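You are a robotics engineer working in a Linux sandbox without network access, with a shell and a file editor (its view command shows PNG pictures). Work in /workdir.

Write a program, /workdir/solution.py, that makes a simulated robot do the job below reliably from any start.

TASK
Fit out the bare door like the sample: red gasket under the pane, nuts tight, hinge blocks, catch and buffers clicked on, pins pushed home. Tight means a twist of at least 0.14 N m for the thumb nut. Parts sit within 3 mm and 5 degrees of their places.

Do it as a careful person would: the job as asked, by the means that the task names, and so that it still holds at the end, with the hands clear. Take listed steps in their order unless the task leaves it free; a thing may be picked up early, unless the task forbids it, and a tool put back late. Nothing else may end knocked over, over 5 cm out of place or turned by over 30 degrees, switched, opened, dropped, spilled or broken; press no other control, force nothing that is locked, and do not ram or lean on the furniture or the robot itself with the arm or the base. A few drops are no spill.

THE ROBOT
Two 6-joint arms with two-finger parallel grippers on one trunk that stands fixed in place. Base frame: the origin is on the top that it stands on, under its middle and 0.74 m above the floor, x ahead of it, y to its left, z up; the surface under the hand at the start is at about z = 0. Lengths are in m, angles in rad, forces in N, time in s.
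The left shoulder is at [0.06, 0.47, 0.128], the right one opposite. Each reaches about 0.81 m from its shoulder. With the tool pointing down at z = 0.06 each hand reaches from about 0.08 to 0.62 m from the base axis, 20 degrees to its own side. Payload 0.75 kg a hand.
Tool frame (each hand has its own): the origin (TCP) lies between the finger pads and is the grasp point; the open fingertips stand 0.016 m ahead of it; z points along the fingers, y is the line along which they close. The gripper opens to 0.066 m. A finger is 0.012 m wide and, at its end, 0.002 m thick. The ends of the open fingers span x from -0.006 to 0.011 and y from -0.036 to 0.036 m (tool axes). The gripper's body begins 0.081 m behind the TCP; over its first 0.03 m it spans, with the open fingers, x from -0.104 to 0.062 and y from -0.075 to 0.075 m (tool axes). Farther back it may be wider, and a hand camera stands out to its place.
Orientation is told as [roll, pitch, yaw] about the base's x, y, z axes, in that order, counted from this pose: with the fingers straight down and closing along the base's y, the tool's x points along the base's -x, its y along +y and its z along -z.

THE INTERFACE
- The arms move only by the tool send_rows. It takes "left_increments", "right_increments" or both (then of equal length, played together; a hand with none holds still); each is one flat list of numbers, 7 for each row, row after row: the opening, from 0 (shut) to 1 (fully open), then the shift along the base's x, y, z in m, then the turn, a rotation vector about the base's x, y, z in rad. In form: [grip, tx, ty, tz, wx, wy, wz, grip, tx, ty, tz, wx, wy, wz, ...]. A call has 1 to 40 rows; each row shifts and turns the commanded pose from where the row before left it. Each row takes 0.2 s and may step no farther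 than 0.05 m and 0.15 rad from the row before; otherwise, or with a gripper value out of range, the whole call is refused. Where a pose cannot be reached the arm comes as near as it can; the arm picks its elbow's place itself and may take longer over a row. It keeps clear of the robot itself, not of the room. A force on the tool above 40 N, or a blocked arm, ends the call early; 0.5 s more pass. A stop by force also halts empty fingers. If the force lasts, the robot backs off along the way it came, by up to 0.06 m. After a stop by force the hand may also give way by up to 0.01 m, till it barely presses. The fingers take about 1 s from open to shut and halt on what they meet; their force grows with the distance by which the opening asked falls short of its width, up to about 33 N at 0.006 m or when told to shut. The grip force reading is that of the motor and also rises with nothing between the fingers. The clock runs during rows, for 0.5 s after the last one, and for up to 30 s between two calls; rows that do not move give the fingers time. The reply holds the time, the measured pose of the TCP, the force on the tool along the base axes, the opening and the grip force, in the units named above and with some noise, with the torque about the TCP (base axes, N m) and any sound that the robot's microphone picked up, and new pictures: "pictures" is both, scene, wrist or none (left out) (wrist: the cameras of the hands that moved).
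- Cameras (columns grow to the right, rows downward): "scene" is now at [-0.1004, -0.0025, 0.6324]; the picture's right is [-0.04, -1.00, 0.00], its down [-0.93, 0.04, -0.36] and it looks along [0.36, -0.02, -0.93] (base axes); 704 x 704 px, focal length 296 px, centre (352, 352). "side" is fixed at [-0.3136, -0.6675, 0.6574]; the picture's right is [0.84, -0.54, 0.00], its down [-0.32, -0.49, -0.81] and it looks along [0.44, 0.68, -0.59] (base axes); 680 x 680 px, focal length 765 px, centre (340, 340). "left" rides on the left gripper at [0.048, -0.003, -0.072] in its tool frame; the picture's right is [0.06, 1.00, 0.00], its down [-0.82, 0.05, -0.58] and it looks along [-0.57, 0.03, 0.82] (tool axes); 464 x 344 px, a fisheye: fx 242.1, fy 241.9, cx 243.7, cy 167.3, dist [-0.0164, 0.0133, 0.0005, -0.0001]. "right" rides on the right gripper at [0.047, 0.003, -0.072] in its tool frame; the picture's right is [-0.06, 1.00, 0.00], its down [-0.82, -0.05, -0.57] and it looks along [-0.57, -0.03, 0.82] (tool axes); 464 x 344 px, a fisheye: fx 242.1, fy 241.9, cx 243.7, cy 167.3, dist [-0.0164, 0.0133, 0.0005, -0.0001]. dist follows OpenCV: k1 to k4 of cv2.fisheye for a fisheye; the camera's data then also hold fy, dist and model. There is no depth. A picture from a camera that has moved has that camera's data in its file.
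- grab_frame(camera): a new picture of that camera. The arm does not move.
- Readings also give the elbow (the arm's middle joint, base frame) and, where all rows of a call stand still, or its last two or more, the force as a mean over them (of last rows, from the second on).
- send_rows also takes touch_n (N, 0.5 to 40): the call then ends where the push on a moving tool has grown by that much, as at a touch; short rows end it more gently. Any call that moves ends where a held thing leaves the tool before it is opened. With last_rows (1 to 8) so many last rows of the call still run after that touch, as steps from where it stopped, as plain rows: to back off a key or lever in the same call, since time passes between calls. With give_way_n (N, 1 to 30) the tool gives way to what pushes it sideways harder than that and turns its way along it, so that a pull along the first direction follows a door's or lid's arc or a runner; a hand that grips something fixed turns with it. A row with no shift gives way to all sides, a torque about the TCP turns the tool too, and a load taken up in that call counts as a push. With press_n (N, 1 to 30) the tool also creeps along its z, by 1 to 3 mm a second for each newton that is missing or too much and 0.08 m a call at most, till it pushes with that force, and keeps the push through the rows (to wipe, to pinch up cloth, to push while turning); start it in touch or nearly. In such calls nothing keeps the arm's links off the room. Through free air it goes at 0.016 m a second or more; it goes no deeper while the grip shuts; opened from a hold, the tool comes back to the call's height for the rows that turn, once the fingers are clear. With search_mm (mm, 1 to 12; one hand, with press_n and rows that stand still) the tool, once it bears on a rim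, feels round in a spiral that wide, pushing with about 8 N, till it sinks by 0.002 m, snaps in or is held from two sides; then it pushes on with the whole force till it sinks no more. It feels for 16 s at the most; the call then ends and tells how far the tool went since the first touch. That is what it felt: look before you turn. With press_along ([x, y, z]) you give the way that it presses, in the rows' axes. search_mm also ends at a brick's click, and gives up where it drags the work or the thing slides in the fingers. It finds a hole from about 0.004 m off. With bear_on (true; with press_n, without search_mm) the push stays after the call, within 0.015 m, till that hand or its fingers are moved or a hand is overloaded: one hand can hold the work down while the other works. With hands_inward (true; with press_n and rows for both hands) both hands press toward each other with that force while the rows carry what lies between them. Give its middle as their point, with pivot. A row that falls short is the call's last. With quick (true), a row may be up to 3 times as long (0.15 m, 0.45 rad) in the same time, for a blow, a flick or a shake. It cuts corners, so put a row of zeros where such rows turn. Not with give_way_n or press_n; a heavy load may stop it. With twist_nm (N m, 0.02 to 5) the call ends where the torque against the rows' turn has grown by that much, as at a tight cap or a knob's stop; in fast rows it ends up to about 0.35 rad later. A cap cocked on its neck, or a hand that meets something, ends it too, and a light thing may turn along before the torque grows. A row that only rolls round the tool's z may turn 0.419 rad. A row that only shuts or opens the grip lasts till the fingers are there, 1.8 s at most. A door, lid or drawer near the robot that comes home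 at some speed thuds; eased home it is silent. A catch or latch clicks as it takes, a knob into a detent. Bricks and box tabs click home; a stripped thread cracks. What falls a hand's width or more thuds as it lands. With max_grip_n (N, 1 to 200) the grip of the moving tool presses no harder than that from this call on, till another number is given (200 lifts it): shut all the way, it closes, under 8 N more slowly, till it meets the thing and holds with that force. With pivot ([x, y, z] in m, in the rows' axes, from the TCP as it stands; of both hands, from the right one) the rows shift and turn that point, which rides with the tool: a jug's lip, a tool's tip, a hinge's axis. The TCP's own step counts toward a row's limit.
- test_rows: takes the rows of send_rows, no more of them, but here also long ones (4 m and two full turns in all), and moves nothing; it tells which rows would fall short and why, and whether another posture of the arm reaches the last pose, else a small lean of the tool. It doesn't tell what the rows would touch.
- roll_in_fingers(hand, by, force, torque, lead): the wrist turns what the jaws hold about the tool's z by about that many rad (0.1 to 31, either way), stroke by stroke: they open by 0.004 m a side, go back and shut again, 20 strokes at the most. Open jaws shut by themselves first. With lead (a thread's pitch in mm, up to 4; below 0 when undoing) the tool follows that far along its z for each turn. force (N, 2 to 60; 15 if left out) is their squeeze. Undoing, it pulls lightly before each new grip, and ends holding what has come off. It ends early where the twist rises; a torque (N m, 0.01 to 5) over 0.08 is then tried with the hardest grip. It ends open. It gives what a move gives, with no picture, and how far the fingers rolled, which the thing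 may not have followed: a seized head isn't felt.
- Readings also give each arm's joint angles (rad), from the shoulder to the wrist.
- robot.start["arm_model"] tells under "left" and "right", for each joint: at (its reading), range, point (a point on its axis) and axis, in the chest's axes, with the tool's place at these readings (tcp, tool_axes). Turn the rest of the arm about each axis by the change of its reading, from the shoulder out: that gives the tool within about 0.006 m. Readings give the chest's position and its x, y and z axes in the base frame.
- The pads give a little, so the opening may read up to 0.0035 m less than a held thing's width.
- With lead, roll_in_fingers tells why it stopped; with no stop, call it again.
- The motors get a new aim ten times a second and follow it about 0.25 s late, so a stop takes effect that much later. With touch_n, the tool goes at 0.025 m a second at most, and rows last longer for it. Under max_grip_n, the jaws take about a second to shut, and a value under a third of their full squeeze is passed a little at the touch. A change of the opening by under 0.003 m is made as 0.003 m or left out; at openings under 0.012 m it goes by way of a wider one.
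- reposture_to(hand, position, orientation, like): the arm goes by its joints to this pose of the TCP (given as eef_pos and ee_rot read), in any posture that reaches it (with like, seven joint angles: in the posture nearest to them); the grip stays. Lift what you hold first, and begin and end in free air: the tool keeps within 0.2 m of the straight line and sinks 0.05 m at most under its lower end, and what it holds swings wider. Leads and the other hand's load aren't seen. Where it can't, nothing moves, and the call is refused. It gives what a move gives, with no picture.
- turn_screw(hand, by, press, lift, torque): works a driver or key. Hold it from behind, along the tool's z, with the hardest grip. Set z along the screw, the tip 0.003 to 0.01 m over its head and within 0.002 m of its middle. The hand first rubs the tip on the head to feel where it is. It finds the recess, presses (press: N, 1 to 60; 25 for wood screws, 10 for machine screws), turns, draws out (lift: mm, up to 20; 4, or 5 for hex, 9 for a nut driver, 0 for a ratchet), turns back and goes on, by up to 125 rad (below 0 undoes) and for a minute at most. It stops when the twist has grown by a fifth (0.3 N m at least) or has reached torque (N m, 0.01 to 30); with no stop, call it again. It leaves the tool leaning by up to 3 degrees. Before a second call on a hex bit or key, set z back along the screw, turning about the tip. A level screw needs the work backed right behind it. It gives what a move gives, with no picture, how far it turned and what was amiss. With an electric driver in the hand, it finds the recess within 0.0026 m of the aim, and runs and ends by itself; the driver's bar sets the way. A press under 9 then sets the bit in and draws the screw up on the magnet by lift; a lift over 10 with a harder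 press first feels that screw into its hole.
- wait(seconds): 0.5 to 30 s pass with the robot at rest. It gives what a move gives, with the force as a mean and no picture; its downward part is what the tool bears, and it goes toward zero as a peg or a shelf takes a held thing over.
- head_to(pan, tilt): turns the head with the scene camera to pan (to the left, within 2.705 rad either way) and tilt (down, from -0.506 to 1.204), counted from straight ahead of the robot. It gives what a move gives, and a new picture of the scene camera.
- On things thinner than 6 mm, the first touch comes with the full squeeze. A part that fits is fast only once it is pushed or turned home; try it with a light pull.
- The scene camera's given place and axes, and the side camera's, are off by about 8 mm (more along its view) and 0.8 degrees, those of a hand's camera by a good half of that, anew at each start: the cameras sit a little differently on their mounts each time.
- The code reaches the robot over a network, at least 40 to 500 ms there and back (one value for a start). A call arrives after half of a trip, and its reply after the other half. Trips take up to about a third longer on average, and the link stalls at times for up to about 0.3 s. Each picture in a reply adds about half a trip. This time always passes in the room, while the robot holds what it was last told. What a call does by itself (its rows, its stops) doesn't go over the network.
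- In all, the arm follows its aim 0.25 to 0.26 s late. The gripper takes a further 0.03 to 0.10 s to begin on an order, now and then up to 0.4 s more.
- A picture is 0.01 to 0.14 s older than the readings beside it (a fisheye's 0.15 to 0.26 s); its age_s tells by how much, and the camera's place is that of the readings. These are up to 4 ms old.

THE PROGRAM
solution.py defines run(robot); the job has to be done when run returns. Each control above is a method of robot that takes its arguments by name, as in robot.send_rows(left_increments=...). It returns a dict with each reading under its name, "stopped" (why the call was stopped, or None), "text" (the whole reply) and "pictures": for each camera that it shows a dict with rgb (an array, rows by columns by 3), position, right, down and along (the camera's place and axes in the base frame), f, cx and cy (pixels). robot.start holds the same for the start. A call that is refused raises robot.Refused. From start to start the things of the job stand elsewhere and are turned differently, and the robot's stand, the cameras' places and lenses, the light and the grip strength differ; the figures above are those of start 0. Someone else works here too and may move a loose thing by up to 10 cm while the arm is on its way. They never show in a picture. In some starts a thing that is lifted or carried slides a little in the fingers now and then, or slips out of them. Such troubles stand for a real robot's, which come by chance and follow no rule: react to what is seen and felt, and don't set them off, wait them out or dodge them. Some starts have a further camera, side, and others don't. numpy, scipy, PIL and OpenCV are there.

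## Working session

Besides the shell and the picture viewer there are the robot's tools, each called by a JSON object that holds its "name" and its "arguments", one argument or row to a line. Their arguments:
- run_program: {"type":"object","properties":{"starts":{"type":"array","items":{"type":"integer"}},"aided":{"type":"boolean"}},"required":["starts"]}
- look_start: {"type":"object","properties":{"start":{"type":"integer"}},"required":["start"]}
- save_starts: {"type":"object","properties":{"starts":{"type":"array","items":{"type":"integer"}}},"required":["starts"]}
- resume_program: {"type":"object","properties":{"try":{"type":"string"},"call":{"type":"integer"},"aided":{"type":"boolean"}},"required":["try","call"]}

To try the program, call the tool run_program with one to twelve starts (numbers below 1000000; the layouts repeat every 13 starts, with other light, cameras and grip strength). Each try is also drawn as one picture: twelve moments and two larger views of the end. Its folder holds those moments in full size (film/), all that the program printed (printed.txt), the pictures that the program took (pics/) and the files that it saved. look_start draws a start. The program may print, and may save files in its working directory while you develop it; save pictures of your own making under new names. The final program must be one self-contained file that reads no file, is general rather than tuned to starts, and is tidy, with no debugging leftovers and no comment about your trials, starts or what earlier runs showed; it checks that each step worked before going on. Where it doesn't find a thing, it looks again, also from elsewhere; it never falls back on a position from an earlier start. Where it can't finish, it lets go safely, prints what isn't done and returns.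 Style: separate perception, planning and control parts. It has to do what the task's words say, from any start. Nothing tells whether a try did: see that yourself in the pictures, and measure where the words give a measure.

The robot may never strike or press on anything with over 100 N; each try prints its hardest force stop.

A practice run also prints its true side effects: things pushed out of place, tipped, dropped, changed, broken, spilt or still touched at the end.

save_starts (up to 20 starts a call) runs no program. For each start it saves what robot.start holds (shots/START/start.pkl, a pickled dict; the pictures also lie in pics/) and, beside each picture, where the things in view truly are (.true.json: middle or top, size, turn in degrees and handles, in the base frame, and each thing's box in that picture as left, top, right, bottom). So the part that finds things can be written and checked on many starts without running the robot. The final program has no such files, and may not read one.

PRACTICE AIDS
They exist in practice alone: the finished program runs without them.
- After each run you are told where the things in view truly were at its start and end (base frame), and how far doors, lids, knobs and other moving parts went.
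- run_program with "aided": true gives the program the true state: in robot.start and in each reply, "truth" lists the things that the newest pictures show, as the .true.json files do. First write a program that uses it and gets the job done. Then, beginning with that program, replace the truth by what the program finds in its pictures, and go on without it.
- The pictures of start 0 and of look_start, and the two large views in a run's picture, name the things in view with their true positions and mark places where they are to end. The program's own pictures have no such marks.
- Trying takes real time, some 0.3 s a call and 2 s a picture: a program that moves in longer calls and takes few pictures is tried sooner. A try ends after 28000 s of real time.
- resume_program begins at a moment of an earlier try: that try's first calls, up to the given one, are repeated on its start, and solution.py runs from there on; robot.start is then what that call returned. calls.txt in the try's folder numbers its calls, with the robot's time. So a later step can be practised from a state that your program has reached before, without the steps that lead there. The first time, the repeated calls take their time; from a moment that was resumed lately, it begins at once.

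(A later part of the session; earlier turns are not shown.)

```bash
cd /workdir; for s in 4 5 7; do echo == $s; sed -n '/truth/,$p' runs/006_start$s/notes.txt | grep -v -E " aim \[|look1|look2|> send_rows  stops so far: ., the hardest at 40 N$|  door sur" | cut -c1-330; done
```

```text
== 4
[17 70s] truth [0.151, 0.055, 0.016] -98.0 est [156.8  54.3 -97.5]
[31 88s]   grasp miss [-0.3 -0.0  1.9 -7.4  3.5 -4.9]
[32 89s]   width 17.6 force 23.3 miss [-0.5  0.3  2.0 -7.4  3.5 -4.9]
[33 91s]   held [-0.2  0.6 -2.0 -3.5  7.4  4.9] sur 1 share 0.96 [ 38   0  25   0  42   0  25] [-0.2  0.2 -0.0 -0.1 -4.5 16.1] w 17.6
[36 94s]   held sur 0 share 0.63 [ 39   0   6   0  14   0  25] [-0.2 -0.2  0.1  1.4 -0.2  0.2]
[42 99s]   aimed      miss [ -0.1  -0.9 -11.4  -6.4  -2.6   4.2] F [-0.3 -2.6  0.6] w 17.6
[43 100s]   dipped     miss [ 0.3 -1.3 -8.4 -2.6 -5.0  6.3] F [ 0.1  1.1  2.0] w 17.6
[44 101s]   dipped     miss [ 0.3 -0.3 -2.2 11.2 -8.3  6.5] F [ 0.6 -0.8  1.9] w 17.6
[45 104s]   press 6    miss [ 0.2  0.1  0.2 16.0 -9.7  7.6] F [ 0.4 -1.6  8.5] w 17.6
[46 106s]   press 12   miss [ 0.1 -0.5  0.4 12.2 -8.4  8.6] F [ 0.6 -2.3 12.9] w 17.6
[47 109s]   > send_rows  heard: snap
[47 109s]   press 20   miss [-0.2 -0.2  1.4 11.2 -8.3  8.7] F [ 0.4 -3.9 20.6] w 17.6
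[48 112s]   press 30   miss [-0.7 -2.6  7.3 -6.3 -2.6  7.8] F [ -1.9 -10.2  33.1] w 17.4
[51 115s]   > send_rows  heard: pop
[51 115s]   after: door sur 21 share 1.00 [  69   44  110   43    0    7   30    0] [ -1.1  -8.6   0.0   0.0   0.0 -16.5]
[65 128s]   grasp miss [-0.2  2.2  3.1  3.1 -0.2 -2.0]
[66 130s]   width 12.8 force 22.8 miss [ 0.1  3.1  3.7  8.8 -1.4 -2.1]
[67 132s]   held [-2.3  2.1 -3.7 -5.1 -7.3  2.1] sur 1 share 1.10 [ 4  0  8  8  2  3  5  4] [-0.3  0.2  0.5 -0.6 -9.6  0.0] w 12.8
[70 135s]   held sur 0 share 0.78 [ 4  0  7  2  0  3  4  5] [-0.2 -0.2  0.3  4.6 -4.0 -0.0]
[77 141s]   aimed      miss [ -0.3  -0.4 -10.8  -7.1   0.8   1.8] F [ 1.4 -1.1  0.7] w 12.8
[78 142s]   dipped     miss [ 0.1  0.6 -7.5 -5.1  0.4  6.8] F [ 0.9  0.3  2.0] w 13.2
[79 143s]   dipped     miss [ 0.1  0.3 -1.3  5.5 -3.7  9.0] F [ 0.9 -2.1  6.4] w 13.9
[80 146s]   press 6    miss [ 0.1  0.3 -1.3  5.5 -3.8 11.0] F [ 1.0  0.1  7.8] w 14.1
[81 148s]   press 12   miss [ 0.0 -0.1 -1.1  3.3 -5.4 11.1] F [ 0.5 -2.4 12.5] w 13.9
[82 151s]   > send_rows  heard: snap
[82 151s]   press 20   miss [-0.2 -0.3  1.6 -2.6 -4.8 13.2] F [ 0.2 -4.3 20.1] w 14.1
[83 153s]   press 30   miss [-0.6 -1.5  4.3 -5.6 -4.3 12.3] F [-1.2 -6.8 32.7] w 14.1
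[86 157s]   after: door sur 0 share 0.99 [ 66  66  25  25  16  16  46  46] [-0.5 -0.2  0.0  0.0  0.0  2.0]
[97 170s]   grasp miss [  0.7  -0.5  -0.8   1.1 -12.6   2.8]
[98 171s]   width 35.0 force 23.1 miss [  1.0  -0.0   0.1   5.8 -14.3   2.8]
[99 173s]   held [ -1.0   0.4  -0.1 -10.6 -11.2  -2.8] NONE  w 35.0
[102 178s]   held sur 1 share 0.40 [  0   9   0   0   0  37   0   0] [-0.7 -0.0 -0.4  1.1  1.6  2.5]
[112 185s]   aimed      miss [ -0.1  -1.7 -15.9  -5.7   0.6  -2.1] F [-0.2  6.1 -1.8] w 35.0
[113 187s]   dipped     miss [-0.7 -1.0 -7.5  4.6  2.4 -2.1] F [ 0.1 -1.3  1.6] w 35.0
[114 188s]   dipped     miss [-0.7 -0.8 -7.0  6.7  3.2 -3.1] F [ 0.1 -3.2 12.0] w 35.0
[115 190s]   press 6    miss [-0.7 -0.9 -6.8  6.7  3.2 -3.1] F [ 0.3 -3.3  7.8] w 35.0
[116 193s]   press 12   miss [-0.7 -0.9 -6.8  6.7  3.2 -3.1] F [-0.3 -3.0 12.5] w 35.0
[117 196s]   press 20   miss [-0.9 -1.1 -6.6  0.6  2.9 -2.1] F [ 0.1 -9.7 21.5] w 35.0
[118 198s]   press 30   miss [-0.6 -1.0 -2.6 -5.5  1.6 -2.0] F [ -1.5 -12.5  30.2] w 35.2
[120 199s]   > send_rows STOP:stopped in row 1 (right hand): the force on the tool passed its limit at 40 N (the readings are from after the stop); the commanded pose is now the measured one stops so far: 1, the hardest at 40 N | stopped in row 1 (right hand): the force on the tool passed its limit at 40 N (the readings are from
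[121 201s]   after: door sur 0 share 0.93 [  33   35   55  114    5    0   45   38] [-0.3  0.3  0.0  0.0  0.0  1.0]
[122 205s] NOT SPOTTED pin
== 5
[17 68s] truth [0.158, -0.026, 0.016] -102.0 est [ 161.7  -25.7 -102.1]
[25 80s]   grasp miss [-0.1  1.2  2.3 -0.1 -4.7 -1.6]
[26 81s]   width 17.5 force 26.3 miss [  0.7   2.3   3.6   6.2 -10.6  -1.6]
[27 83s]   held [-2.5 -0.4 -3.6  9.3 -7.9  1.6] sur 1 share 0.93 [ 31   0  25   0  36   0  23] [-0.4  0.3  0.8 -0.3 -4.7  7.4] w 17.4
[30 87s]   held sur 11 share 0.55 [ 44   0   4   0   7   0  23] [  1.9  -0.2   1.6  -9.5 -37.0 -12.3]
[32 89s]   aimed      miss [ -0.2  -0.7 -11.5  -8.5   4.8  -1.3] F [ 0.0  1.2  1.4] w 16.9
[33 90s]   dipped     miss [ -0.3  -1.0  -7.9 -10.6   4.2  -3.2] F [-0.6  2.9  2.4] w 16.9
[34 92s]   > send_rows  heard: snap
[34 92s]   dipped     miss [-0.2 -0.1 -3.9  2.7 -1.0 -5.2] F [-1.5 -0.2 13.3] w 17.0
[35 108s]   > send_rows  the right tool went since the first touch: [0.0, -0.0001, -0.0001]
[35 108s]   press 6    miss [-0.0  0.4 -3.8 16.6 -3.4 -5.4] F [ 2.5  5.5  8.5] w 16.9
[36 125s]   > send_rows  the right tool went since the first touch: [-0.0001, -0.0001, 0.0]
[36 125s]   press 12   miss [ 0.0  0.2 -3.8 11.5  1.6 -1.4] F [ 4.2  6.9  7.6] w 16.9
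[37 142s]   > send_rows  the right tool went since the first touch: [0.0, -0.0001, 0.0]
[37 142s]   press 20   miss [  0.2   0.3  -3.8   8.4  -4.1 -10.3] F [ 2.5  6.2  8.1] w 16.9
[38 159s]   > send_rows  the right tool went since the first touch: [-0.0001, -0.0001, 0.0]
[38 159s]   press 30   miss [ 0.3  0.4 -3.8  7.2  0.2 -2.3] F [ 3.7  8.5  6.8] w 16.9
[41 162s]   after: door sur 0 share 1.00 [  69   38  124   38    0    4   22    0] [-0.2 -0.4  0.0  0.0  0.0 -2.9]
[53 174s]   grasp miss [ 0.7  0.6  0.9  8.6 -6.0 -4.3]
[54 176s]   width 12.6 force 25.7 miss [ 0.6  0.9  1.4 11.5 -5.8 -4.3]
[55 178s]   held [ -1.1   0.3  -1.3  -3.8 -12.3   4.3] sur 0 share 0.97 [ 5  0  7  8  4  2  4  5] [-0.2  0.3  0.3  1.4 -1.4 -0.0] w 12.6
[58 182s]   held sur 0 share 0.78 [ 5  0  7  1  4  2  4  5] [-0.1 -0.0  0.3  0.7 -1.4 -0.0]
[68 190s]   aimed      miss [  0.1  -2.8 -15.1 -21.6  -9.1  -1.3] F [ 0.7  1.9 -2.0] w 12.6
[69 192s]   dipped     miss [ -0.0  -0.1  -7.0   4.5 -11.1   5.8] F [-1.0 -2.5  5.8] w 13.7
[70 193s]   dipped     miss [  0.3   0.0  -0.9  17.0 -15.1   5.9] F [-1.8 -1.5 10.5] w 13.9
[71 199s]   > send_rows STOP:stopped in row 2 (right hand): it sank and bears again, or is held from two sides; the commanded pose is now the measured one the right tool went since the first touch: [-0.0002, 0.0005, -0.0011] | heard: snap | stopped in row 2 (right hand): it sank and bears again, or is held from two sides; the co
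[71 199s]   press 6    miss [  0.3  -0.0   0.1  32.5 -13.6   8.6] F [ 0.9  0.2  0.5] w 13.9
[72 216s]   > send_rows  the right tool went since the first touch: [-0.0001, 0.0001, -0.0008]
[72 216s]   press 12   miss [ 0.4 -0.9  1.2  3.0 -3.5 12.9] F [ 3.5  6.0  7.7] w 13.9
[73 233s]   > send_rows  the right tool went since the first touch: [-0.0001, -0.0001, -0.001]
[73 233s]   press 20   miss [ 0.1 -0.8  2.2 -2.0 -2.6 11.0] F [ 4.7  6.9  8.1] w 14.0
[74 250s]   > send_rows  the right tool went since the first touch: [0.0, 0.0, -0.001]
[74 250s]   press 30   miss [ 0.3 -0.8  3.2  0.8 -5.0 27.0] F [ 2.0  7.0  6.1] w 13.9
[77 254s]   after: door sur 1 share 0.95 [ 67  61  25  27  16  16  46  46] [ 0.4  0.1  0.0  0.0  0.0 -1.6]
[80 257s] NO GRASP
[86 268s]   grasp miss [ 0.7  0.2  2.8 -0.9 -2.7  2.3]
[87 269s]   width 4.8 force 25.8 miss [ 0.9  0.2  1.3 -1.1 -0.7  1.2]
[88 271s]   held [ 0.1  0.9 -1.3 -0.7 -1.1 -1.2] sur 6 share 1.00 [  0   0   0   0   0   0   6   1  29   2  12   1  30] [-0.6  0.0  1.9 -0.1 27.9  2.3] w 4.7
[91 279s]   held NONE 
[102 288s]   aimed      miss [-0.2 -0.6 -1.4 -1.6  8.6 -0.9] F [-0.9  0.0 -0.1] w 4.7
[104 290s]   in 5       miss [-1.6 -3.0 -1.9 -9.7  9.0 -2.7] F [ 1.9  7.4 -2.2] w 4.7
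[105 291s]   in 10      miss [ -0.2  -4.0  -3.3 -16.7   3.2  -2.8] F [ 1.9  9.8  0.6] w 4.6
[106 292s]   in 15      miss [ 0.9 -1.9 -1.5 -4.7 -3.9  4.1] F [ 1.7  8.2 -0.2] w 4.6
[107 294s]   in 20      miss [ 0.8  0.2  0.9  1.7 -2.8  2.3] F [ 1.2 10.4 -0.3] w 4.8
[108 294s]   in 25      miss [-0.1  1.8  0.8  5.1  4.8 -4.4] F [ 2.2  8.9 -0.7] w 4.8
[113 300s]   after: door NONE [ 0.0  0.0  0.0  0.0  0.0  0.0]
== 7
[17 70s] truth [0.217, 0.053, 0.016] -79.0 est [209.8  53.3 -77.8]
[28 85s]   grasp miss [-0.5 -1.9 -1.3 -4.8 12.3 -2.6]
[29 86s]   width 17.0 force 33.2 miss [-0.3 -2.0 -1.2 -7.1 11.6 -5.5]
[30 88s]   held [  2.2   0.2   1.1 -10.5   8.7   5.5] sur 1 share 0.93 [ 47   0  25   0  48   0  18] [-0.1  0.0  0.6  4.5  4.4  4.9] w 17.0
[33 92s]   held sur 1 share 0.85 [ 49   0  17   0  36   0  25] [-0.2 -0.0  0.8 -1.8  5.7  0.1]
[39 97s]   aimed      miss [ -0.1  -0.3 -11.2  -7.8   5.1   1.6] F [ 1.1  2.4 -0.9] w 17.0
[40 98s]   dipped     miss [ 0.8 -0.4 -6.8 -4.5 -0.3  1.7] F [ 0.0 -1.3  1.6] w 17.0
[41 99s]   dipped     miss [ 0.6 -0.6 -6.6 -4.9  1.7  1.8] F [-1.9 -5.1 11.8] w 17.0
[42 111s]   > send_rows STOP:stopped in row 2 (right hand): it sank and bears again, or is held from two sides; the commanded pose is now the measured one the right tool went since the first touch: [0.0005, -0.0004, -0.0056] | stopped in row 2 (right hand): it sank and bears again, or is held from two sides; the commanded pose i
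[42 111s]   press 6    miss [-0.1 -0.2 -1.0 -3.5  6.2  5.4] F [ 0.7  0.9  3.9] w 17.0
[43 129s]   > send_rows  the right tool went since the first touch: [-0.0039, 0.0003, -0.0003]
[43 129s]   press 12   miss [ 2.6 -0.3 -0.5  2.0 35.8 14.1] F [  1.8 -10.3   8.5] w 17.0
[44 145s]   > send_rows  the right tool went since the first touch: [-0.0001, -0.0001, 0.0001]
[44 145s]   press 20   miss [  2.9  -0.9  -0.6 -16.4  32.2  21.2] F [ 5.9 -3.3  7.3] w 17.0
[45 162s]   > send_rows  the right tool went since the first touch: [-0.0001, 0.0, 0.0]
[45 162s]   press 30   miss [  2.9  -1.0  -0.6 -21.9  33.2  15.6] F [ 2.3 -7.0  7.6] w 17.0
[48 166s]   after: door sur 9 share 0.99 [ 69  47  89  44   2  10  46   0] [ -3.5   1.3   0.0   0.0   0.0 -31.1]
[56 178s]   grasp miss [ 0.0  0.2 -0.3 -9.4 -4.9  2.4]
[57 179s]   width 12.2 force 33.3 miss [ 0.3  0.7 -0.3 -7.2 -7.0  4.4]
[58 181s]   held [-0.7  0.2  0.3 10.1  0.3 -4.4] sur 0 share 0.89 [ 5  0  5  8  5  0  4  5] [-0.2  0.1  0.3  1.7 -2.9  0.0] w 12.2
[61 185s]   held sur 0 share 0.66 [ 4  0  6  3  3  0  4  5] [ 0.3 -0.0  0.5 -0.4 -2.9 -0.0]
[70 192s]   aimed      miss [-0.1 -0.0 -9.9 -5.4 -1.5 -3.4] F [ 1.3  0.6  5.0] w 13.1
[71 193s]   dipped     miss [-0.2  0.0 -9.1 -7.1 -0.4 -4.2] F [-0.5 -0.7  4.2] w 13.1
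[72 195s]   dipped     miss [-0.1  0.2 -3.6 -0.1 -2.5 -4.9] F [-1.4 -2.3  9.5] w 13.1
[73 212s]   > send_rows  the right tool went since the first touch: [-0.0001, -0.0003, 0.0]
[73 212s]   press 6    miss [-0.0  0.4 -3.6  0.0 -1.1  7.2] F [-0.2 -4.1  9.8] w 13.2
[74 228s]   > send_rows  the right tool went since the first touch: [-0.0001, -0.0001, 0.0]
[74 228s]   press 12   miss [ 0.1  0.4 -3.7 -4.0  3.2 16.5] F [ 0.2 -1.2 11.2] w 13.2
[75 245s]   > send_rows  the right tool went since the first touch: [0.0, -0.0002, 0.0]
[75 245s]   press 20   miss [ 0.1  0.4 -3.6 -7.9  1.0 16.5] F [ 1.1 -3.3 10.7] w 13.2
[76 262s]   > send_rows  the right tool went since the first touch: [0.0, 0.0, 0.0]
[76 262s]   press 30   miss [ 0.1  0.5 -3.7 -6.5 -0.2 12.5] F [-0.2 -2.2 10.3] w 13.2
[79 266s]   after: door sur 0 share 0.98 [ 66   0  45  77   2   0   0   7] [ 0.0 -0.2  0.0  0.0  0.0  0.1]
[91 279s]   grasp miss [  1.3  -1.0  -1.2 -15.9   3.1  -3.2]
[92 280s]   width 34.8 force 33.0 miss [  1.0  -0.4  -0.7 -12.4   4.0  -6.1]
[93 282s]   held [-1.1 -0.1  0.7 13.0 -0.4  6.1] sur 1 share 0.56 [  0  51   7   0   0   2   0   7] [-0.5 -0.1  0.5 -0.8 -7.8  4.0] w 34.8
[96 287s]   held sur 0 share 0.56 [  0  16   0   0   0  49   0   0] [-0.3 -0.0 -0.3 -1.1  4.0 -1.4]
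[106 296s]   aimed      miss [  0.1  -1.1 -15.0  -8.9  -5.0  -4.4] F [ 1.1  3.6 -1.1] w 34.8
[107 297s]   dipped     miss [ 0.7  1.3 -7.5  5.6 -6.3 -6.0] F [ 0.4 -5.0  1.3] w 34.8
[108 298s]   dipped     miss [ 0.6  0.4 -2.0  5.6 -6.3 -7.6] F [ 0.4  0.4  3.1] w 34.8
[109 300s]   > send_rows STOP:stopped in row 2 (right hand): it sank and bears again, or is held from two sides; the commanded pose is now the measured one the right tool went since the first touch: [0.0002, 0.0003, -0.0008] | heard: snap | stopped in row 2 (right hand): it sank and bears again, or is held from two sides; the co
[109 300s]   press 6    miss [ 0.2  0.3 -0.4  5.3 -4.3 -7.4] F [-0.4 -5.0 -1.8] w 34.8
[110 317s]   > send_rows  the right tool went since the first touch: [-0.0012, -0.0018, -0.0016]
[110 317s]   press 12   miss [ 1.4  1.4  1.2 -6.7 12.0  7.5] F [  2.3 -11.3   8.8] w 34.8
[111 334s]   > send_rows  the right tool went since the first touch: [-0.0034, 0.0, -0.0016]
[111 334s]   press 20   miss [  4.3   1.6   2.9 -10.6  14.6  39.8] F [ 5.1  4.6  9.5] w 34.9
[112 351s]   > send_rows  the right tool went since the first touch: [0.0, -0.0001, -0.0013]
[112 351s]   press 30   miss [  4.7   1.2   3.9 -21.0   7.8  31.0] F [ 4.8  5.7  8.5] w 34.9
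[115 355s]   after: door sur 11 share 0.96 [  22   24   70  117    9    0   46   37] [ -5.0  -2.7   0.0   0.0   0.0 -17.9]
[129 372s]   grasp miss [ 0.3  0.3 -1.7  4.1 -2.3  4.0]
[130 373s]   width 4.7 force 32.9 miss [ 0.0  0.2 -1.7  4.1 -2.3  4.0]
[131 375s]   held [ 0.2  0.1  1.7 -3.1  3.6 -4.0] sur 3 share 1.00 [  0   0   0   0   0   0   6   0  30   2  12   2  30] [-0.7 -0.2  1.2 -0.3 17.7 -1.1] w 4.6
[134 383s]   held NONE 
[145 392s]   aimed      miss [ 0.3  0.2 -0.5 -6.8 -6.7 -3.7] F [-3.1 -5.6 -0.5] w 4.7
[147 393s]   in 5       miss [  0.1  -3.0  -1.7 -11.2   4.7   5.1] F [ 2.8  7.7 -2.5] w 4.7
[148 395s]   in 10      miss [-0.5  0.0 -0.6  8.1  0.7 -3.2] F [ 0.7  3.2 -1.9] w 4.7
[149 396s]   in 15      miss [ 0.6 -0.6 -0.2 -7.6 -3.7 -2.2] F [ 2.9  8.9 -1.9] w 4.7
[150 397s]   in 20      miss [  2.1  -3.7  -1.2 -11.2  -0.1  -5.7] F [ 2.5 11.7 -1.3] w 4.7
[151 398s]   in 25      miss [ 4.7 -3.4 -1.6 -9.5  2.2 -6.2] F [ 2.0 11.3 -0.4] w 4.7
[156 404s]   after: door sur 11 share 1.00 [  69   36  124   47   16    0    2    7] [  0.7  -3.9   0.0   0.0   0.0 -37.8]
```

```bash
cd /workdir; ls; ls src exp tools runs; wc -l src/* exp/* tools/*
```

```text
exp
pics
py
runs
shots
solution.py
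src
start0
tools
view
exp:
e1.py
e1run.py
e2.py

runs:
002_start0
003_start0
003_start1
003_start2
004_start0
004_start15
004_start18
004_start25
004_start7
004_start9
005_start0
005_start1
005_start2
005_start3
005_start4
005_start5
006_start0
006_start1
006_start2
006_start4
006_start5
006_start7

src:
10_base.py
20_view.py
30_calib.py
35_parts.py
50_control.py

tools:
__pycache__
build.py
core.py
devtail.py
kin.py
lg.py
mont.py
paintview.py
pics.py
probe.py
vis.py
    195 src/10_base.py
    264 src/20_view.py
    112 src/30_calib.py
     53 src/35_parts.py
    176 src/50_control.py
     32 exp/e1.py
     32 exp/e1run.py
    130 exp/e2.py
      0 tools/__pycache__
      5 tools/build.py
    800 tools/core.py
     47 tools/devtail.py
     31 tools/kin.py
     25 tools/lg.py
     17 tools/mont.py
      7 tools/paintview.py
     18 tools/pics.py
     34 tools/probe.py
     77 tools/vis.py
   2055 totalwc: tools/__pycache__: Is a directory
```

```bash
cd /workdir; cat src/10_base.py src/20_view.py
```

```text
"""Fit out the bare housing door like the sample.

Perception  finds the door and the parts in pictures, and learns from the door's rim and from the
            fingers where each hand and its camera truly are.
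Planning    chooses the hand, its turn and a free spot to pass a part over.
Control     moves the soft arms to true poses, and picks, places, screws and pushes.

Poses are 4 x 4 matrices. The door's frame has x along the door, y toward its hinges and z up from the bench.
"""
from dataclasses import dataclass

import cv2
import numpy as np
from scipy.spatial.transform import Rotation

cv2.setNumThreads(1)

SIDES = ("left", "right")
UP = np.array([0.0, 0.0, 1.0])


class Trouble(Exception):
    """A step did not work out."""


# ======================================================================================================
# Geometry
# ======================================================================================================

def turn_matrix(vector):
    return cv2.Rodrigues(np.asarray(vector, float))[0]


def turn_vector(matrix):
    return Rotation.from_matrix(matrix).as_rotvec()


def frame(place=(0, 0, 0), turn=(0, 0, 0)):
    """A pose from a place and either a rotation vector or a rotation matrix."""
    pose = np.eye(4)
    pose[:3, :3] = turn if np.ndim(turn) == 2 else turn_matrix(turn)
    pose[:3, 3] = place
    return pose


def flat(x, y, z=0.0, yaw=0.0):
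    return frame((x, y, z), (0, 0, yaw))


def inverse(pose):
    return frame(-pose[:3, :3].T @ pose[:3, 3], pose[:3, :3].T)


def apply(pose, points):
    return np.asarray(points) @ pose[:3, :3].T + pose[:3, 3]


def raised(pose, height):
    return frame((0, 0, height)) @ pose


def nudged(pose, twist):
    """The pose shifted and turned about its own origin, along the outer axes."""
    return frame(pose[:3, 3] + twist[:3], turn_matrix(twist[3:]) @ pose[:3, :3])


def gap(start, goal):
    """The twist that nudges start to goal."""
    return np.r_[goal[:3, 3] - start[:3, 3], turn_vector(goal[:3, :3] @ start[:3, :3].T)]


def yaw_of(pose):
    return np.arctan2(pose[1, 0], pose[0, 0])


def wrap(angle, period=2 * np.pi):
    return (angle + period / 2) % period - period / 2


def length(vector):
    return np.linalg.norm(vector, axis=-1)


def unit(vectors):
    return vectors / (length(vectors)[..., None] + 1e-12)


def slopes(function, at, step=1e-6):
    """A function's value and its Jacobian."""
    value = function(at)
    return value, np.stack([(function(at + step * e) - value) / step for e in np.eye(len(at))], 1)


FINGERS_DOWN = frame(turn=np.diag([-1.0, 1.0, -1.0]))


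def hand_pose(x, y, z, yaw):
    """Fingers straight down; the camera looks along the heading yaw."""
    return flat(x, y, z, yaw) @ FINGERS_DOWN


class Chain:
    """The joints of one arm, as its motors read them."""

    MOVING = [0, 1, 3, 4, 5, 6]

    def __init__(self, start, side):
        model, chest = start["arm_model"][side], np.array(start["chest position"])
        self.zero = np.array(model["at"])[self.MOVING]
        self.points = np.array(model["point"])[self.MOVING] + chest
        self.axes = unit(np.array(model["axis"])[self.MOVING])
        self.limits = np.array(model["range"])[self.MOVING]
        axes = Rotation.from_matrix(np.array(model["tool_axes"]).T).as_matrix()
        self.tool = frame(np.array(model["tcp"]) + chest, axes)
        self.shoulder = self.points[1]

    def walk(self, joints):
        """The tool's pose and its Jacobian."""
        turn, shift, points, axes = np.eye(3), np.zeros(3), [], []
        for point, axis, angle in zip(self.points, self.axes, joints - self.zero):
            points.append(turn @ point + shift)
            axes.append(turn @ axis)
            turn = turn @ turn_matrix(axis * angle)
            shift = points[-1] - turn @ point
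        pose = frame(shift, turn) @ self.tool
        return pose, np.vstack([np.cross(axes, pose[:3, 3] - np.array(points)).T, np.array(axes).T])

    def pose(self, joints):
        return self.walk(joints)[0]

    def solve(self, goal, joints):
        """The joints, near the given ones, that bring the tool to the goal or close to it."""
        joints = np.array(joints, float)
        for _ in range(40):
            pose, jacobian = self.walk(joints)
            error = gap(pose, goal)
            if np.abs(error).max() < 1e-6:
                break
            step = np.linalg.solve(jacobian.T @ jacobian + 1e-6 * np.eye(6), jacobian.T @ error)
            joints += step / max(1.0, np.abs(step).max() / 0.4)
            joints[2] = max(joints[2], 0.3)
        return joints


# ======================================================================================================
# What the things look like
# ======================================================================================================

DOOR_HALF = np.array([0.125, 0.07])
WINDOW_HALF = np.array([0.05, 0.02])
FLOOR_Z, RIM_Z, STUD_Z = 0.002, 0.0145, 0.032
TIP = 0.016                 # the fingertips stand this far ahead of the TCP
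FULL_OPENING = 0.066

# Straight edges of a finger's outline in the tool frame, y from its inner face: tip, back and ridge.
FINGER_EDGES = 1e-3 * np.array([[[6.0, -0.3, 19.6], [-3.0, 0.13, 13.3]],
                                [[-3.0, 0.33, 11.4], [-21.6, 5.52, -38.9]],
                                [[8.7, 2.97, 13.2], [15.9, 18.9, -23.2]]])


@dataclass(frozen=True)
class Kind:
    """A kind of part. Its frame lies in the middle of its foot, with x along its length."""
    name: str
    paint: str
    size: tuple
    rest: float = 0.0       # the height of its foot where it is laid out
    round: bool = False
    layers: tuple = ((1, 0), (1, 1))    # the scale and the relative height of the sections that show

    @property
    def bodies(self):
        """The corners of the convex bodies that make up its outline."""
        half, height = np.array(self.size[:2]) / 2, self.size[2]
        angles = np.linspace(0, 2 * np.pi, 32, endpoint=False)
        circle = np.c_[np.cos(angles), np.sin(angles)]
        if self.name == "pin":
            return [np.vstack([np.c_[np.full(32, x), circle * radius + [0, half[1]]] for x in ends])
                    for radius, ends in ((half[1], (-PIN_HEAD / 2, PIN_HEAD / 2)), (0.0028, (PIN_HEAD / 2, PIN_TIP)))]
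        ring = (circle if self.round else np.array([[1, 1], [-1, 1], [-1, -1], [1, -1]])) * half
        return [np.vstack([np.c_[ring * scale, np.full(len(ring), share * height)] for scale, share in self.layers])]


PIN_HEAD, PIN_TIP = 0.012, 0.044    # a pin's frame lies under the middle of its head

GASKET = Kind("gasket", "red", (0.116, 0.052, 0.004), rest=0.016)
PANE = Kind("pane", "green", (0.116, 0.052, 0.006), rest=0.016)
BAR = Kind("glazing bar", "blue", (0.104, 0.020, 0.008))
NUT = Kind("thumb nut", "brass", (0.020, 0.020, 0.014), round=True, layers=((1, 0.95), (1, 1)))
BLOCK = Kind("hinge block", "black", (0.024, 0.018, 0.033))
CATCH = Kind("catch", "white", (0.036, 0.014, 0.018))
BUFFER = Kind("buffer", "black", (0.015, 0.015, 0.018), round=True, layers=((1, 0), (1, 0.8), (0.8, 1)))
PIN = Kind("pin", "chrome", (0.050, 0.012, 0.012), rest=0.014)
CRADLE = Kind("cradle of the pins", "wood", (0.090, 0.080, 0.004))
KINDS = (GASKET, PANE, BAR, NUT, BLOCK, CATCH, BUFFER, PIN)


# ======================================================================================================
# Perception: pictures
# ======================================================================================================

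class View:
    """A picture with its lens, the pose it was taken from, and its colours sorted by paint."""

    def __init__(self, picture):
        self.rgb = picture["rgb"].astype(np.float32)
        self.focal = np.array([picture["f"], picture.get("fy", picture["f"])])
        self.centre = np.array([picture["cx"], picture["cy"]])
        self.fisheye = np.array(picture["dist"]) if picture.get("model") == "fisheye" else None
        axes = np.array([picture["right"], picture["down"], picture["along"]]).T
        self.pose = frame(picture["position"], Rotation.from_matrix(axes).as_matrix())
        self.clear = np.ones(self.rgb.shape[:2], np.float32)    # 0 where the robot's own fingers are
        self.paints = {}

    def project(self, points, pose=None):
        pose = self.pose if pose is None else pose
        local = (np.asarray(points) - pose[:3, 3]) @ pose[:3, :3]
        if self.fisheye is None:
            return local[..., :2] / np.maximum(local[..., 2:], 1e-3) * self.focal + self.centre
        radius = length(local[..., :2]) + 1e-12
        angle = np.arctan2(radius, local[..., 2])
        bent = angle * np.polyval(np.r_[self.fisheye[::-1], 1], np.minimum(angle, 1.5) ** 2)
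        return local[..., :2] * (bent / radius)[..., None] * self.focal + self.centre

    def shows(self, pixels, margin=3):
        size = np.array(self.rgb.shape[1::-1])
        return np.all((pixels > margin) & (pixels < size - 1 - margin), axis=-1)

    @staticmethod
    def sample(image, pixels):
        grid = np.clip(pixels, -9, 9999).reshape(len(pixels), -1, 2).astype(np.float32)
        values = cv2.remap(image, grid[..., 0], grid[..., 1], cv2.INTER_LINEAR)
        return values.reshape(pixels.shape[:-1] + image.shape[2:])

    def paint(self, name):
        """Where the picture shows this paint, from 0 to 1."""
        if not self.paints:
            self.paints = sort_paints(self.rgb)
        return self.paints[name]

    def level(self, name):
        """An image that falls where one steps off a thing of this paint."""
        red, green, blue = np.moveaxis(self.rgb, -1, 0)
        if name == "chrome":
            return self.rgb.min(-1) - self.rgb.max(-1)
        return {"steel": red, "white": red, "black": -green, "brass": 2 * red - blue, "blue": blue - green,
                "red": red - green, "green": green - np.maximum(red, blue)}[name]

    def trace(self, pixels, normals, reach, paint, beyond=None):
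        """Follow each outward normal to where the paint ends. Gives these pixels and which were found."""
        steps = np.arange(-reach - 5, reach + 5.01, 0.5)
        across = normals[:, ::-1] * [1, -1]
        line = pixels[:, None] + steps[None, :, None] * normals[:, None]

        def profile(image):
            return sum(self.sample(image, line + k * across[:, None]) for k in (-1, 0, 1)) / 3

        def window(values, first, last):
            return np.mean([values[:, spots + k] for k in range(first, last + 1)], 0)

        spots = np.arange(10, len(steps) - 10)
        inner = profile(self.paint(paint))
        outer = profile(self.paint(beyond)) if beyond else 1 - inner
        level = profile(np.ascontiguousarray(self.level(paint)))
        fall = window(level, -2, -1) - window(level, 1, 2)
        fitting = np.minimum(1, 2.5 * window(inner, -6, -1)) * window(outer, 4, 8)
        merit = np.where(fitting > 0.7, np.clip(fall, 0, None) ** 0.5, 0) / (1 + (steps[spots] / reach) ** 2)
        rows, best = np.arange(len(pixels)), merit.argmax(1)
        near = spots[best][:, None] + np.arange(-5, 5)
        drop = np.maximum(level[rows[:, None], near] - level[rows[:, None], near + 1], 0)
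        drop = np.maximum(drop - 0.4 * drop.max(1, keepdims=True), 0) + 1e-9
        found = pixels + ((drop * (steps[near] + 0.25)).sum(1) / drop.sum(1))[:, None] * normals
        clear = np.minimum(self.sample(self.clear, found), self.sample(self.clear, found + 2 * normals)) > 0.99
        return found, (merit.max(1) > 0) & (fall[rows, best] > 8) & self.shows(found) & clear

    def normals(self, points, along, outward, pose=None):
        """Pixels of points on edges, and the edges' outward normals in the picture."""
        pixels = self.project(points, pose)
        normals = unit((self.project(points + 1e-4 * along, pose) - pixels)[:, ::-1] * [1, -1])
        side = np.sum(normals * (self.project(points + 1e-4 * outward, pose) - pixels), 1)
        return pixels, normals * np.where(side < 0, -1, 1)[:, None]


def sort_paints(rgb):
    """Masks of the paints on the bench, judged against the green of its mat."""
    red, green, blue = np.moveaxis(cv2.GaussianBlur(rgb, (0, 0), 0.7), -1, 0)
    greenness = (green - red) / (green + red + 8)
    blueness = (blue - green) / (blue + green + 8)
    matlike = (greenness > 0.1) & (greenness < 0.42) & (blueness > -0.22) & (blueness < -0.02) & (green > 55)
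    enough = matlike.sum() > 300
    mat_green = np.median(green[matlike]) if enough else 125.0
    mat_greenness = np.median(greenness[matlike]) if enough else 0.25
    mat_blueness = np.median(blueness[matlike]) if enough else -0.12
    greenish = greenness > 0.55 * mat_greenness
    blue_paint = (blueness > 0.1) & (greenness > 0.1) & (blue > 0.45 * mat_green)
    green_paint = greenish & (blueness < mat_blueness - 0.11) & (green > 0.4 * mat_green)
    black = (green < 0.42 * mat_green) | (~greenish & (green < 0.9 * mat_green))
    warm = (greenness < 0.08) & (red - blue > 0.16 * red + 8)
    red_paint = (greenness < -0.16) & (red - green > 1.2 * (green - blue) + 8)
    grey = ~greenish & ~warm & ~blue_paint
    masks = {"mat": greenish & ~blue_paint & ~green_paint & (green > 0.36 * mat_green),
             "steel": grey & (green > 0.55 * mat_green),
             "white": ~greenish & ~blue_paint & (green > 0.6 * mat_green) & (red - blue < 0.25 * red + 8),
             "black": black & ~warm & ~blue_paint & ~green_paint,
             "chrome": grey,
             "wood": warm & ~red_paint,
             "brass": (warm & ~red_paint) | (grey & (green > 1.15 * mat_green)),
             "red": red_paint,
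             "blue": blue_paint,
             "green": green_paint}
    return {name: mask.astype(np.float32) for name, mask in masks.items()}


def bench_grid(centre, half, cell):
    """Points of a level grid: rows run along x, columns along y."""
    x, y = (c + np.arange(-round(h / cell), round(h / cell) + 1) * cell for c, h in zip(centre, half))
    return np.stack(np.meshgrid(x, y, [0.0], indexing="ij"), -1)[:, :, 0]


def door_edges(window):
    """Points on the door's rim, and on its window: places, directions, outward normals, side numbers."""
    rows = []
    outlines = [(DOOR_HALF, RIM_Z, 1, 0.002)] + [(WINDOW_HALF, FLOOR_Z, -1, 0.005)] * window
    for half, height, facing, corner in outlines:
        for axis in (0, 1):
            for sign in (1, -1):
                along, outward = np.eye(3)[1 - axis], np.eye(3)[axis] * sign
                number = rows[-1][-1] + 1 if rows else 0
                for s in np.arange(corner - half[1 - axis], half[1 - axis] - corner + 1e-9, 0.002):
                    place = outward * half[axis] + along * s + UP * height
                    rows.append(np.r_[place, along, outward * facing, number])
    rows = np.array(rows)
    return rows[:, :3], rows[:, 3:6], rows[:, 6:9], rows[:, 9].astype(int)


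def search_door(view, centre, reach, yaws):
    """The door's likeliest pose within reach of centre, and how much of its rim was seen (0 to 1)."""
    cell = 0.002
    grid = bench_grid(centre, np.array(reach) + 0.16, cell)
    pixels = view.project(grid + UP * RIM_Z)
    steel, mat = (view.sample(view.paint(name), pixels) for name in ("steel", "mat"))
    points, _, outward, _ = door_edges(window=False)
    best = (-1.0, None)
    for yaw in yaws:
        score = -0.5
        for image, offset in ((steel - mat, -0.005), (mat - steel, 0.005)):
            template = np.zeros((161, 161), np.float32)
            cells = np.round(apply(flat(0, 0, 0, yaw), points + offset * outward) / cell).astype(int) + 80
            np.add.at(template, (cells[:, 0], cells[:, 1]), 0.5 / len(points))
            score = score + 0.25 + cv2.matchTemplate(image, template, cv2.TM_CCORR)
        row, column = np.unravel_index(score.argmax(), score.shape)
        if score.max() > best[0]:
            best = (score.max(), flat(*grid[row + 80, column + 80, :2], 0, yaw))
    return best[1], best[0]


def finger_edges(width):
    """Points on the outline of both fingers in the tool frame, as door_edges gives them."""
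    rows = []
    for sign in (-1, 1):
        for (a, b), count, outward in zip(FINGER_EDGES, (6, 24, 20), ((0, -1, 0), (0, -1, 0), (1, 0, 0))):
            mirror, number = np.array([1, sign, 1]), rows[-1][-1] + 1 if rows else 0
            for s in np.linspace(0, 1, count):
                place = (a + s * (b - a) + [0, width / 2, 0]) * mirror
                rows.append(np.r_[place, unit(b - a) * mirror, outward * mirror, number])
    rows = np.array(rows)
    return rows[:, :3], rows[:, 3:6], rows[:, 6:9], rows[:, 9].astype(int)


def finger_cover(view, mount, width):
    """1 where a hand's camera sees past the fingers, 0 on them and on the hand behind them."""
    clear = cv2.circle(np.zeros(view.rgb.shape[:2], np.uint8), view.centre.astype(int).tolist(), 245, 1, -1)
    _, back, ridge = FINGER_EDGES
    knuckle = 1e-3 * np.array([[18, 25, -31], [23, 28, -37], [23, 200, -38], [-20, 200, -80]])
    corners = np.vstack([back[::-1], [[-0.0013, 0, TIP], [0.0082, 0, TIP]], ridge, knuckle,
                         [[-0.04, 0, -0.08], [-0.04, -width / 2, -0.062], [-0.025, 0.006, -0.048]]])
    outline = np.vstack([np.linspace(a, b, 8) for a, b in zip(corners, np.roll(corners, -1, 0))])
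    for sign in (-1, 1):
        pixels = view.project((outline + [0, width / 2, 0]) * [1, sign, 1], mount)
        cv2.fillPoly(clear, [np.round(pixels).astype(np.int32)], 0)
    return cv2.erode(clear, np.ones((3, 3), np.uint8)).astype(np.float32)


def robust_fit(misfit, groups, mean, covariance, start, blur):
    """Most likely values for edge misfits (pixels) and a Gaussian prior; also their covariance.

    All points share an unknown bias, and each group another one; points far off count for little."""
    count, biases = len(mean), groups.max() + 2
    member = np.c_[np.eye(biases - 1)[groups], np.ones(len(groups))]
    prior = np.diag(np.r_[np.zeros(count), np.full(biases - 1, 0.3 ** -2), 0.6 ** -2])
    prior[:count, :count] = np.linalg.inv(covariance)
    values, centre = np.r_[start, np.zeros(biases)], np.r_[mean, np.zeros(biases)]
    for scale in (2 * blur, blur, blur):
        errors, jacobian = misfit(values[:count])
        errors, jacobian = errors + member @ values[count:], np.hstack([jacobian, member])
        weights = 1 / (scale ** 2 + errors ** 2)
        information = jacobian.T @ (jacobian * weights[:, None]) + prior
        values = values - np.linalg.solve(information, jacobian.T @ (weights * errors) + prior @ (values - centre))
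    return values[:count], np.linalg.inv(information)[:count, :count], misfit(values[:count])[0]


def part_edges(kind, eye):
    """Points on a part's outline as seen from a place in its own frame, as door_edges gives them."""
    bodies = kind.bodies
    ahead = unit(np.vstack(bodies).mean(0) - eye)
    across = np.linalg.svd(ahead[None])[2][1:]

    def flatten(points):
        return (1e3 * ((points - eye) @ across.T) / ((points - eye) @ ahead)[..., None]).astype(np.float32)

    hulls = [body[cv2.convexHull(flatten(body), returnPoints=False)[:, 0]] for body in bodies]
    rows, spacing = [], max(0.0007, kind.size[1] / 30)
    for number, hull in enumerate(hulls):
        others = [flatten(other) for other in hulls if other is not hull]
        for a, b in zip(hull, np.roll(hull, -1, 0)):
            count = max(1, int(length(b - a) / spacing))
            shares = (np.arange(count) + 0.5) / count
            direction = flatten(b) - flatten(a)
            group = 8 * number + int(np.round(np.arctan2(*direction) / (np.pi / 4))) % 8
            for point in a + shares[:, None] * (b - a):
                if all(cv2.pointPolygonTest(other, flatten(point).tolist(), True) < -8 for other in others):
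                    rows.append(np.r_[point, unit(b - a), point - bodies[number].mean(0), group])
    rows = np.array(rows)
    return rows[:, :3], rows[:, 3:6], rows[:, 6:9], rows[:, 9].astype(int)


@dataclass
class Fit:
    """Values at which a model's edges fall where a picture shows them."""
    values: np.ndarray
    covariance: np.ndarray
    surprise: float         # their squared distance from the prior, in its own spreads
    support: np.ndarray     # how many points of each side agree
    share: float            # the share of the points in clear view that agree


def fit_edges(view, edges, camera_of, mean, covariance, paint, beyond, reaches, least):
    """Fit values, for which camera_of gives the camera's pose in the model's frame. None if it is not seen."""
    points, along, outward, groups = edges
    values = mean
    for reach in reaches:
        pixels, normals = view.normals(points, along, outward, camera_of(values))
        found, seen = view.trace(pixels, normals, reach, paint, beyond)
        if seen.sum() < least:
            return None

        def misfit(at):
            camera = camera_of(at)
            errors, by_twist = slopes(lambda twist: np.sum(
                (view.project(points[seen], nudged(camera, twist)) - found[seen]) * normals[seen], 1), np.zeros(6))
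            return errors, by_twist @ slopes(lambda x: gap(camera, camera_of(x)), at)[1]

        values, narrowed, errors = robust_fit(misfit, groups[seen], mean, covariance, values, max(0.5, reach / 6))
    close = np.abs(errors) < 1.4
    if close.sum() < max(least, 0.6 * len(close)):
        return None
    in_view = view.shows(pixels) & (view.sample(view.clear, pixels + 2 * normals) > 0.99)
    return Fit(values, narrowed, (values - mean) @ np.linalg.solve(covariance, values - mean),
               np.bincount(groups[seen][close], minlength=groups.max() + 1), close.sum() / max(in_view.sum(), 1))
```

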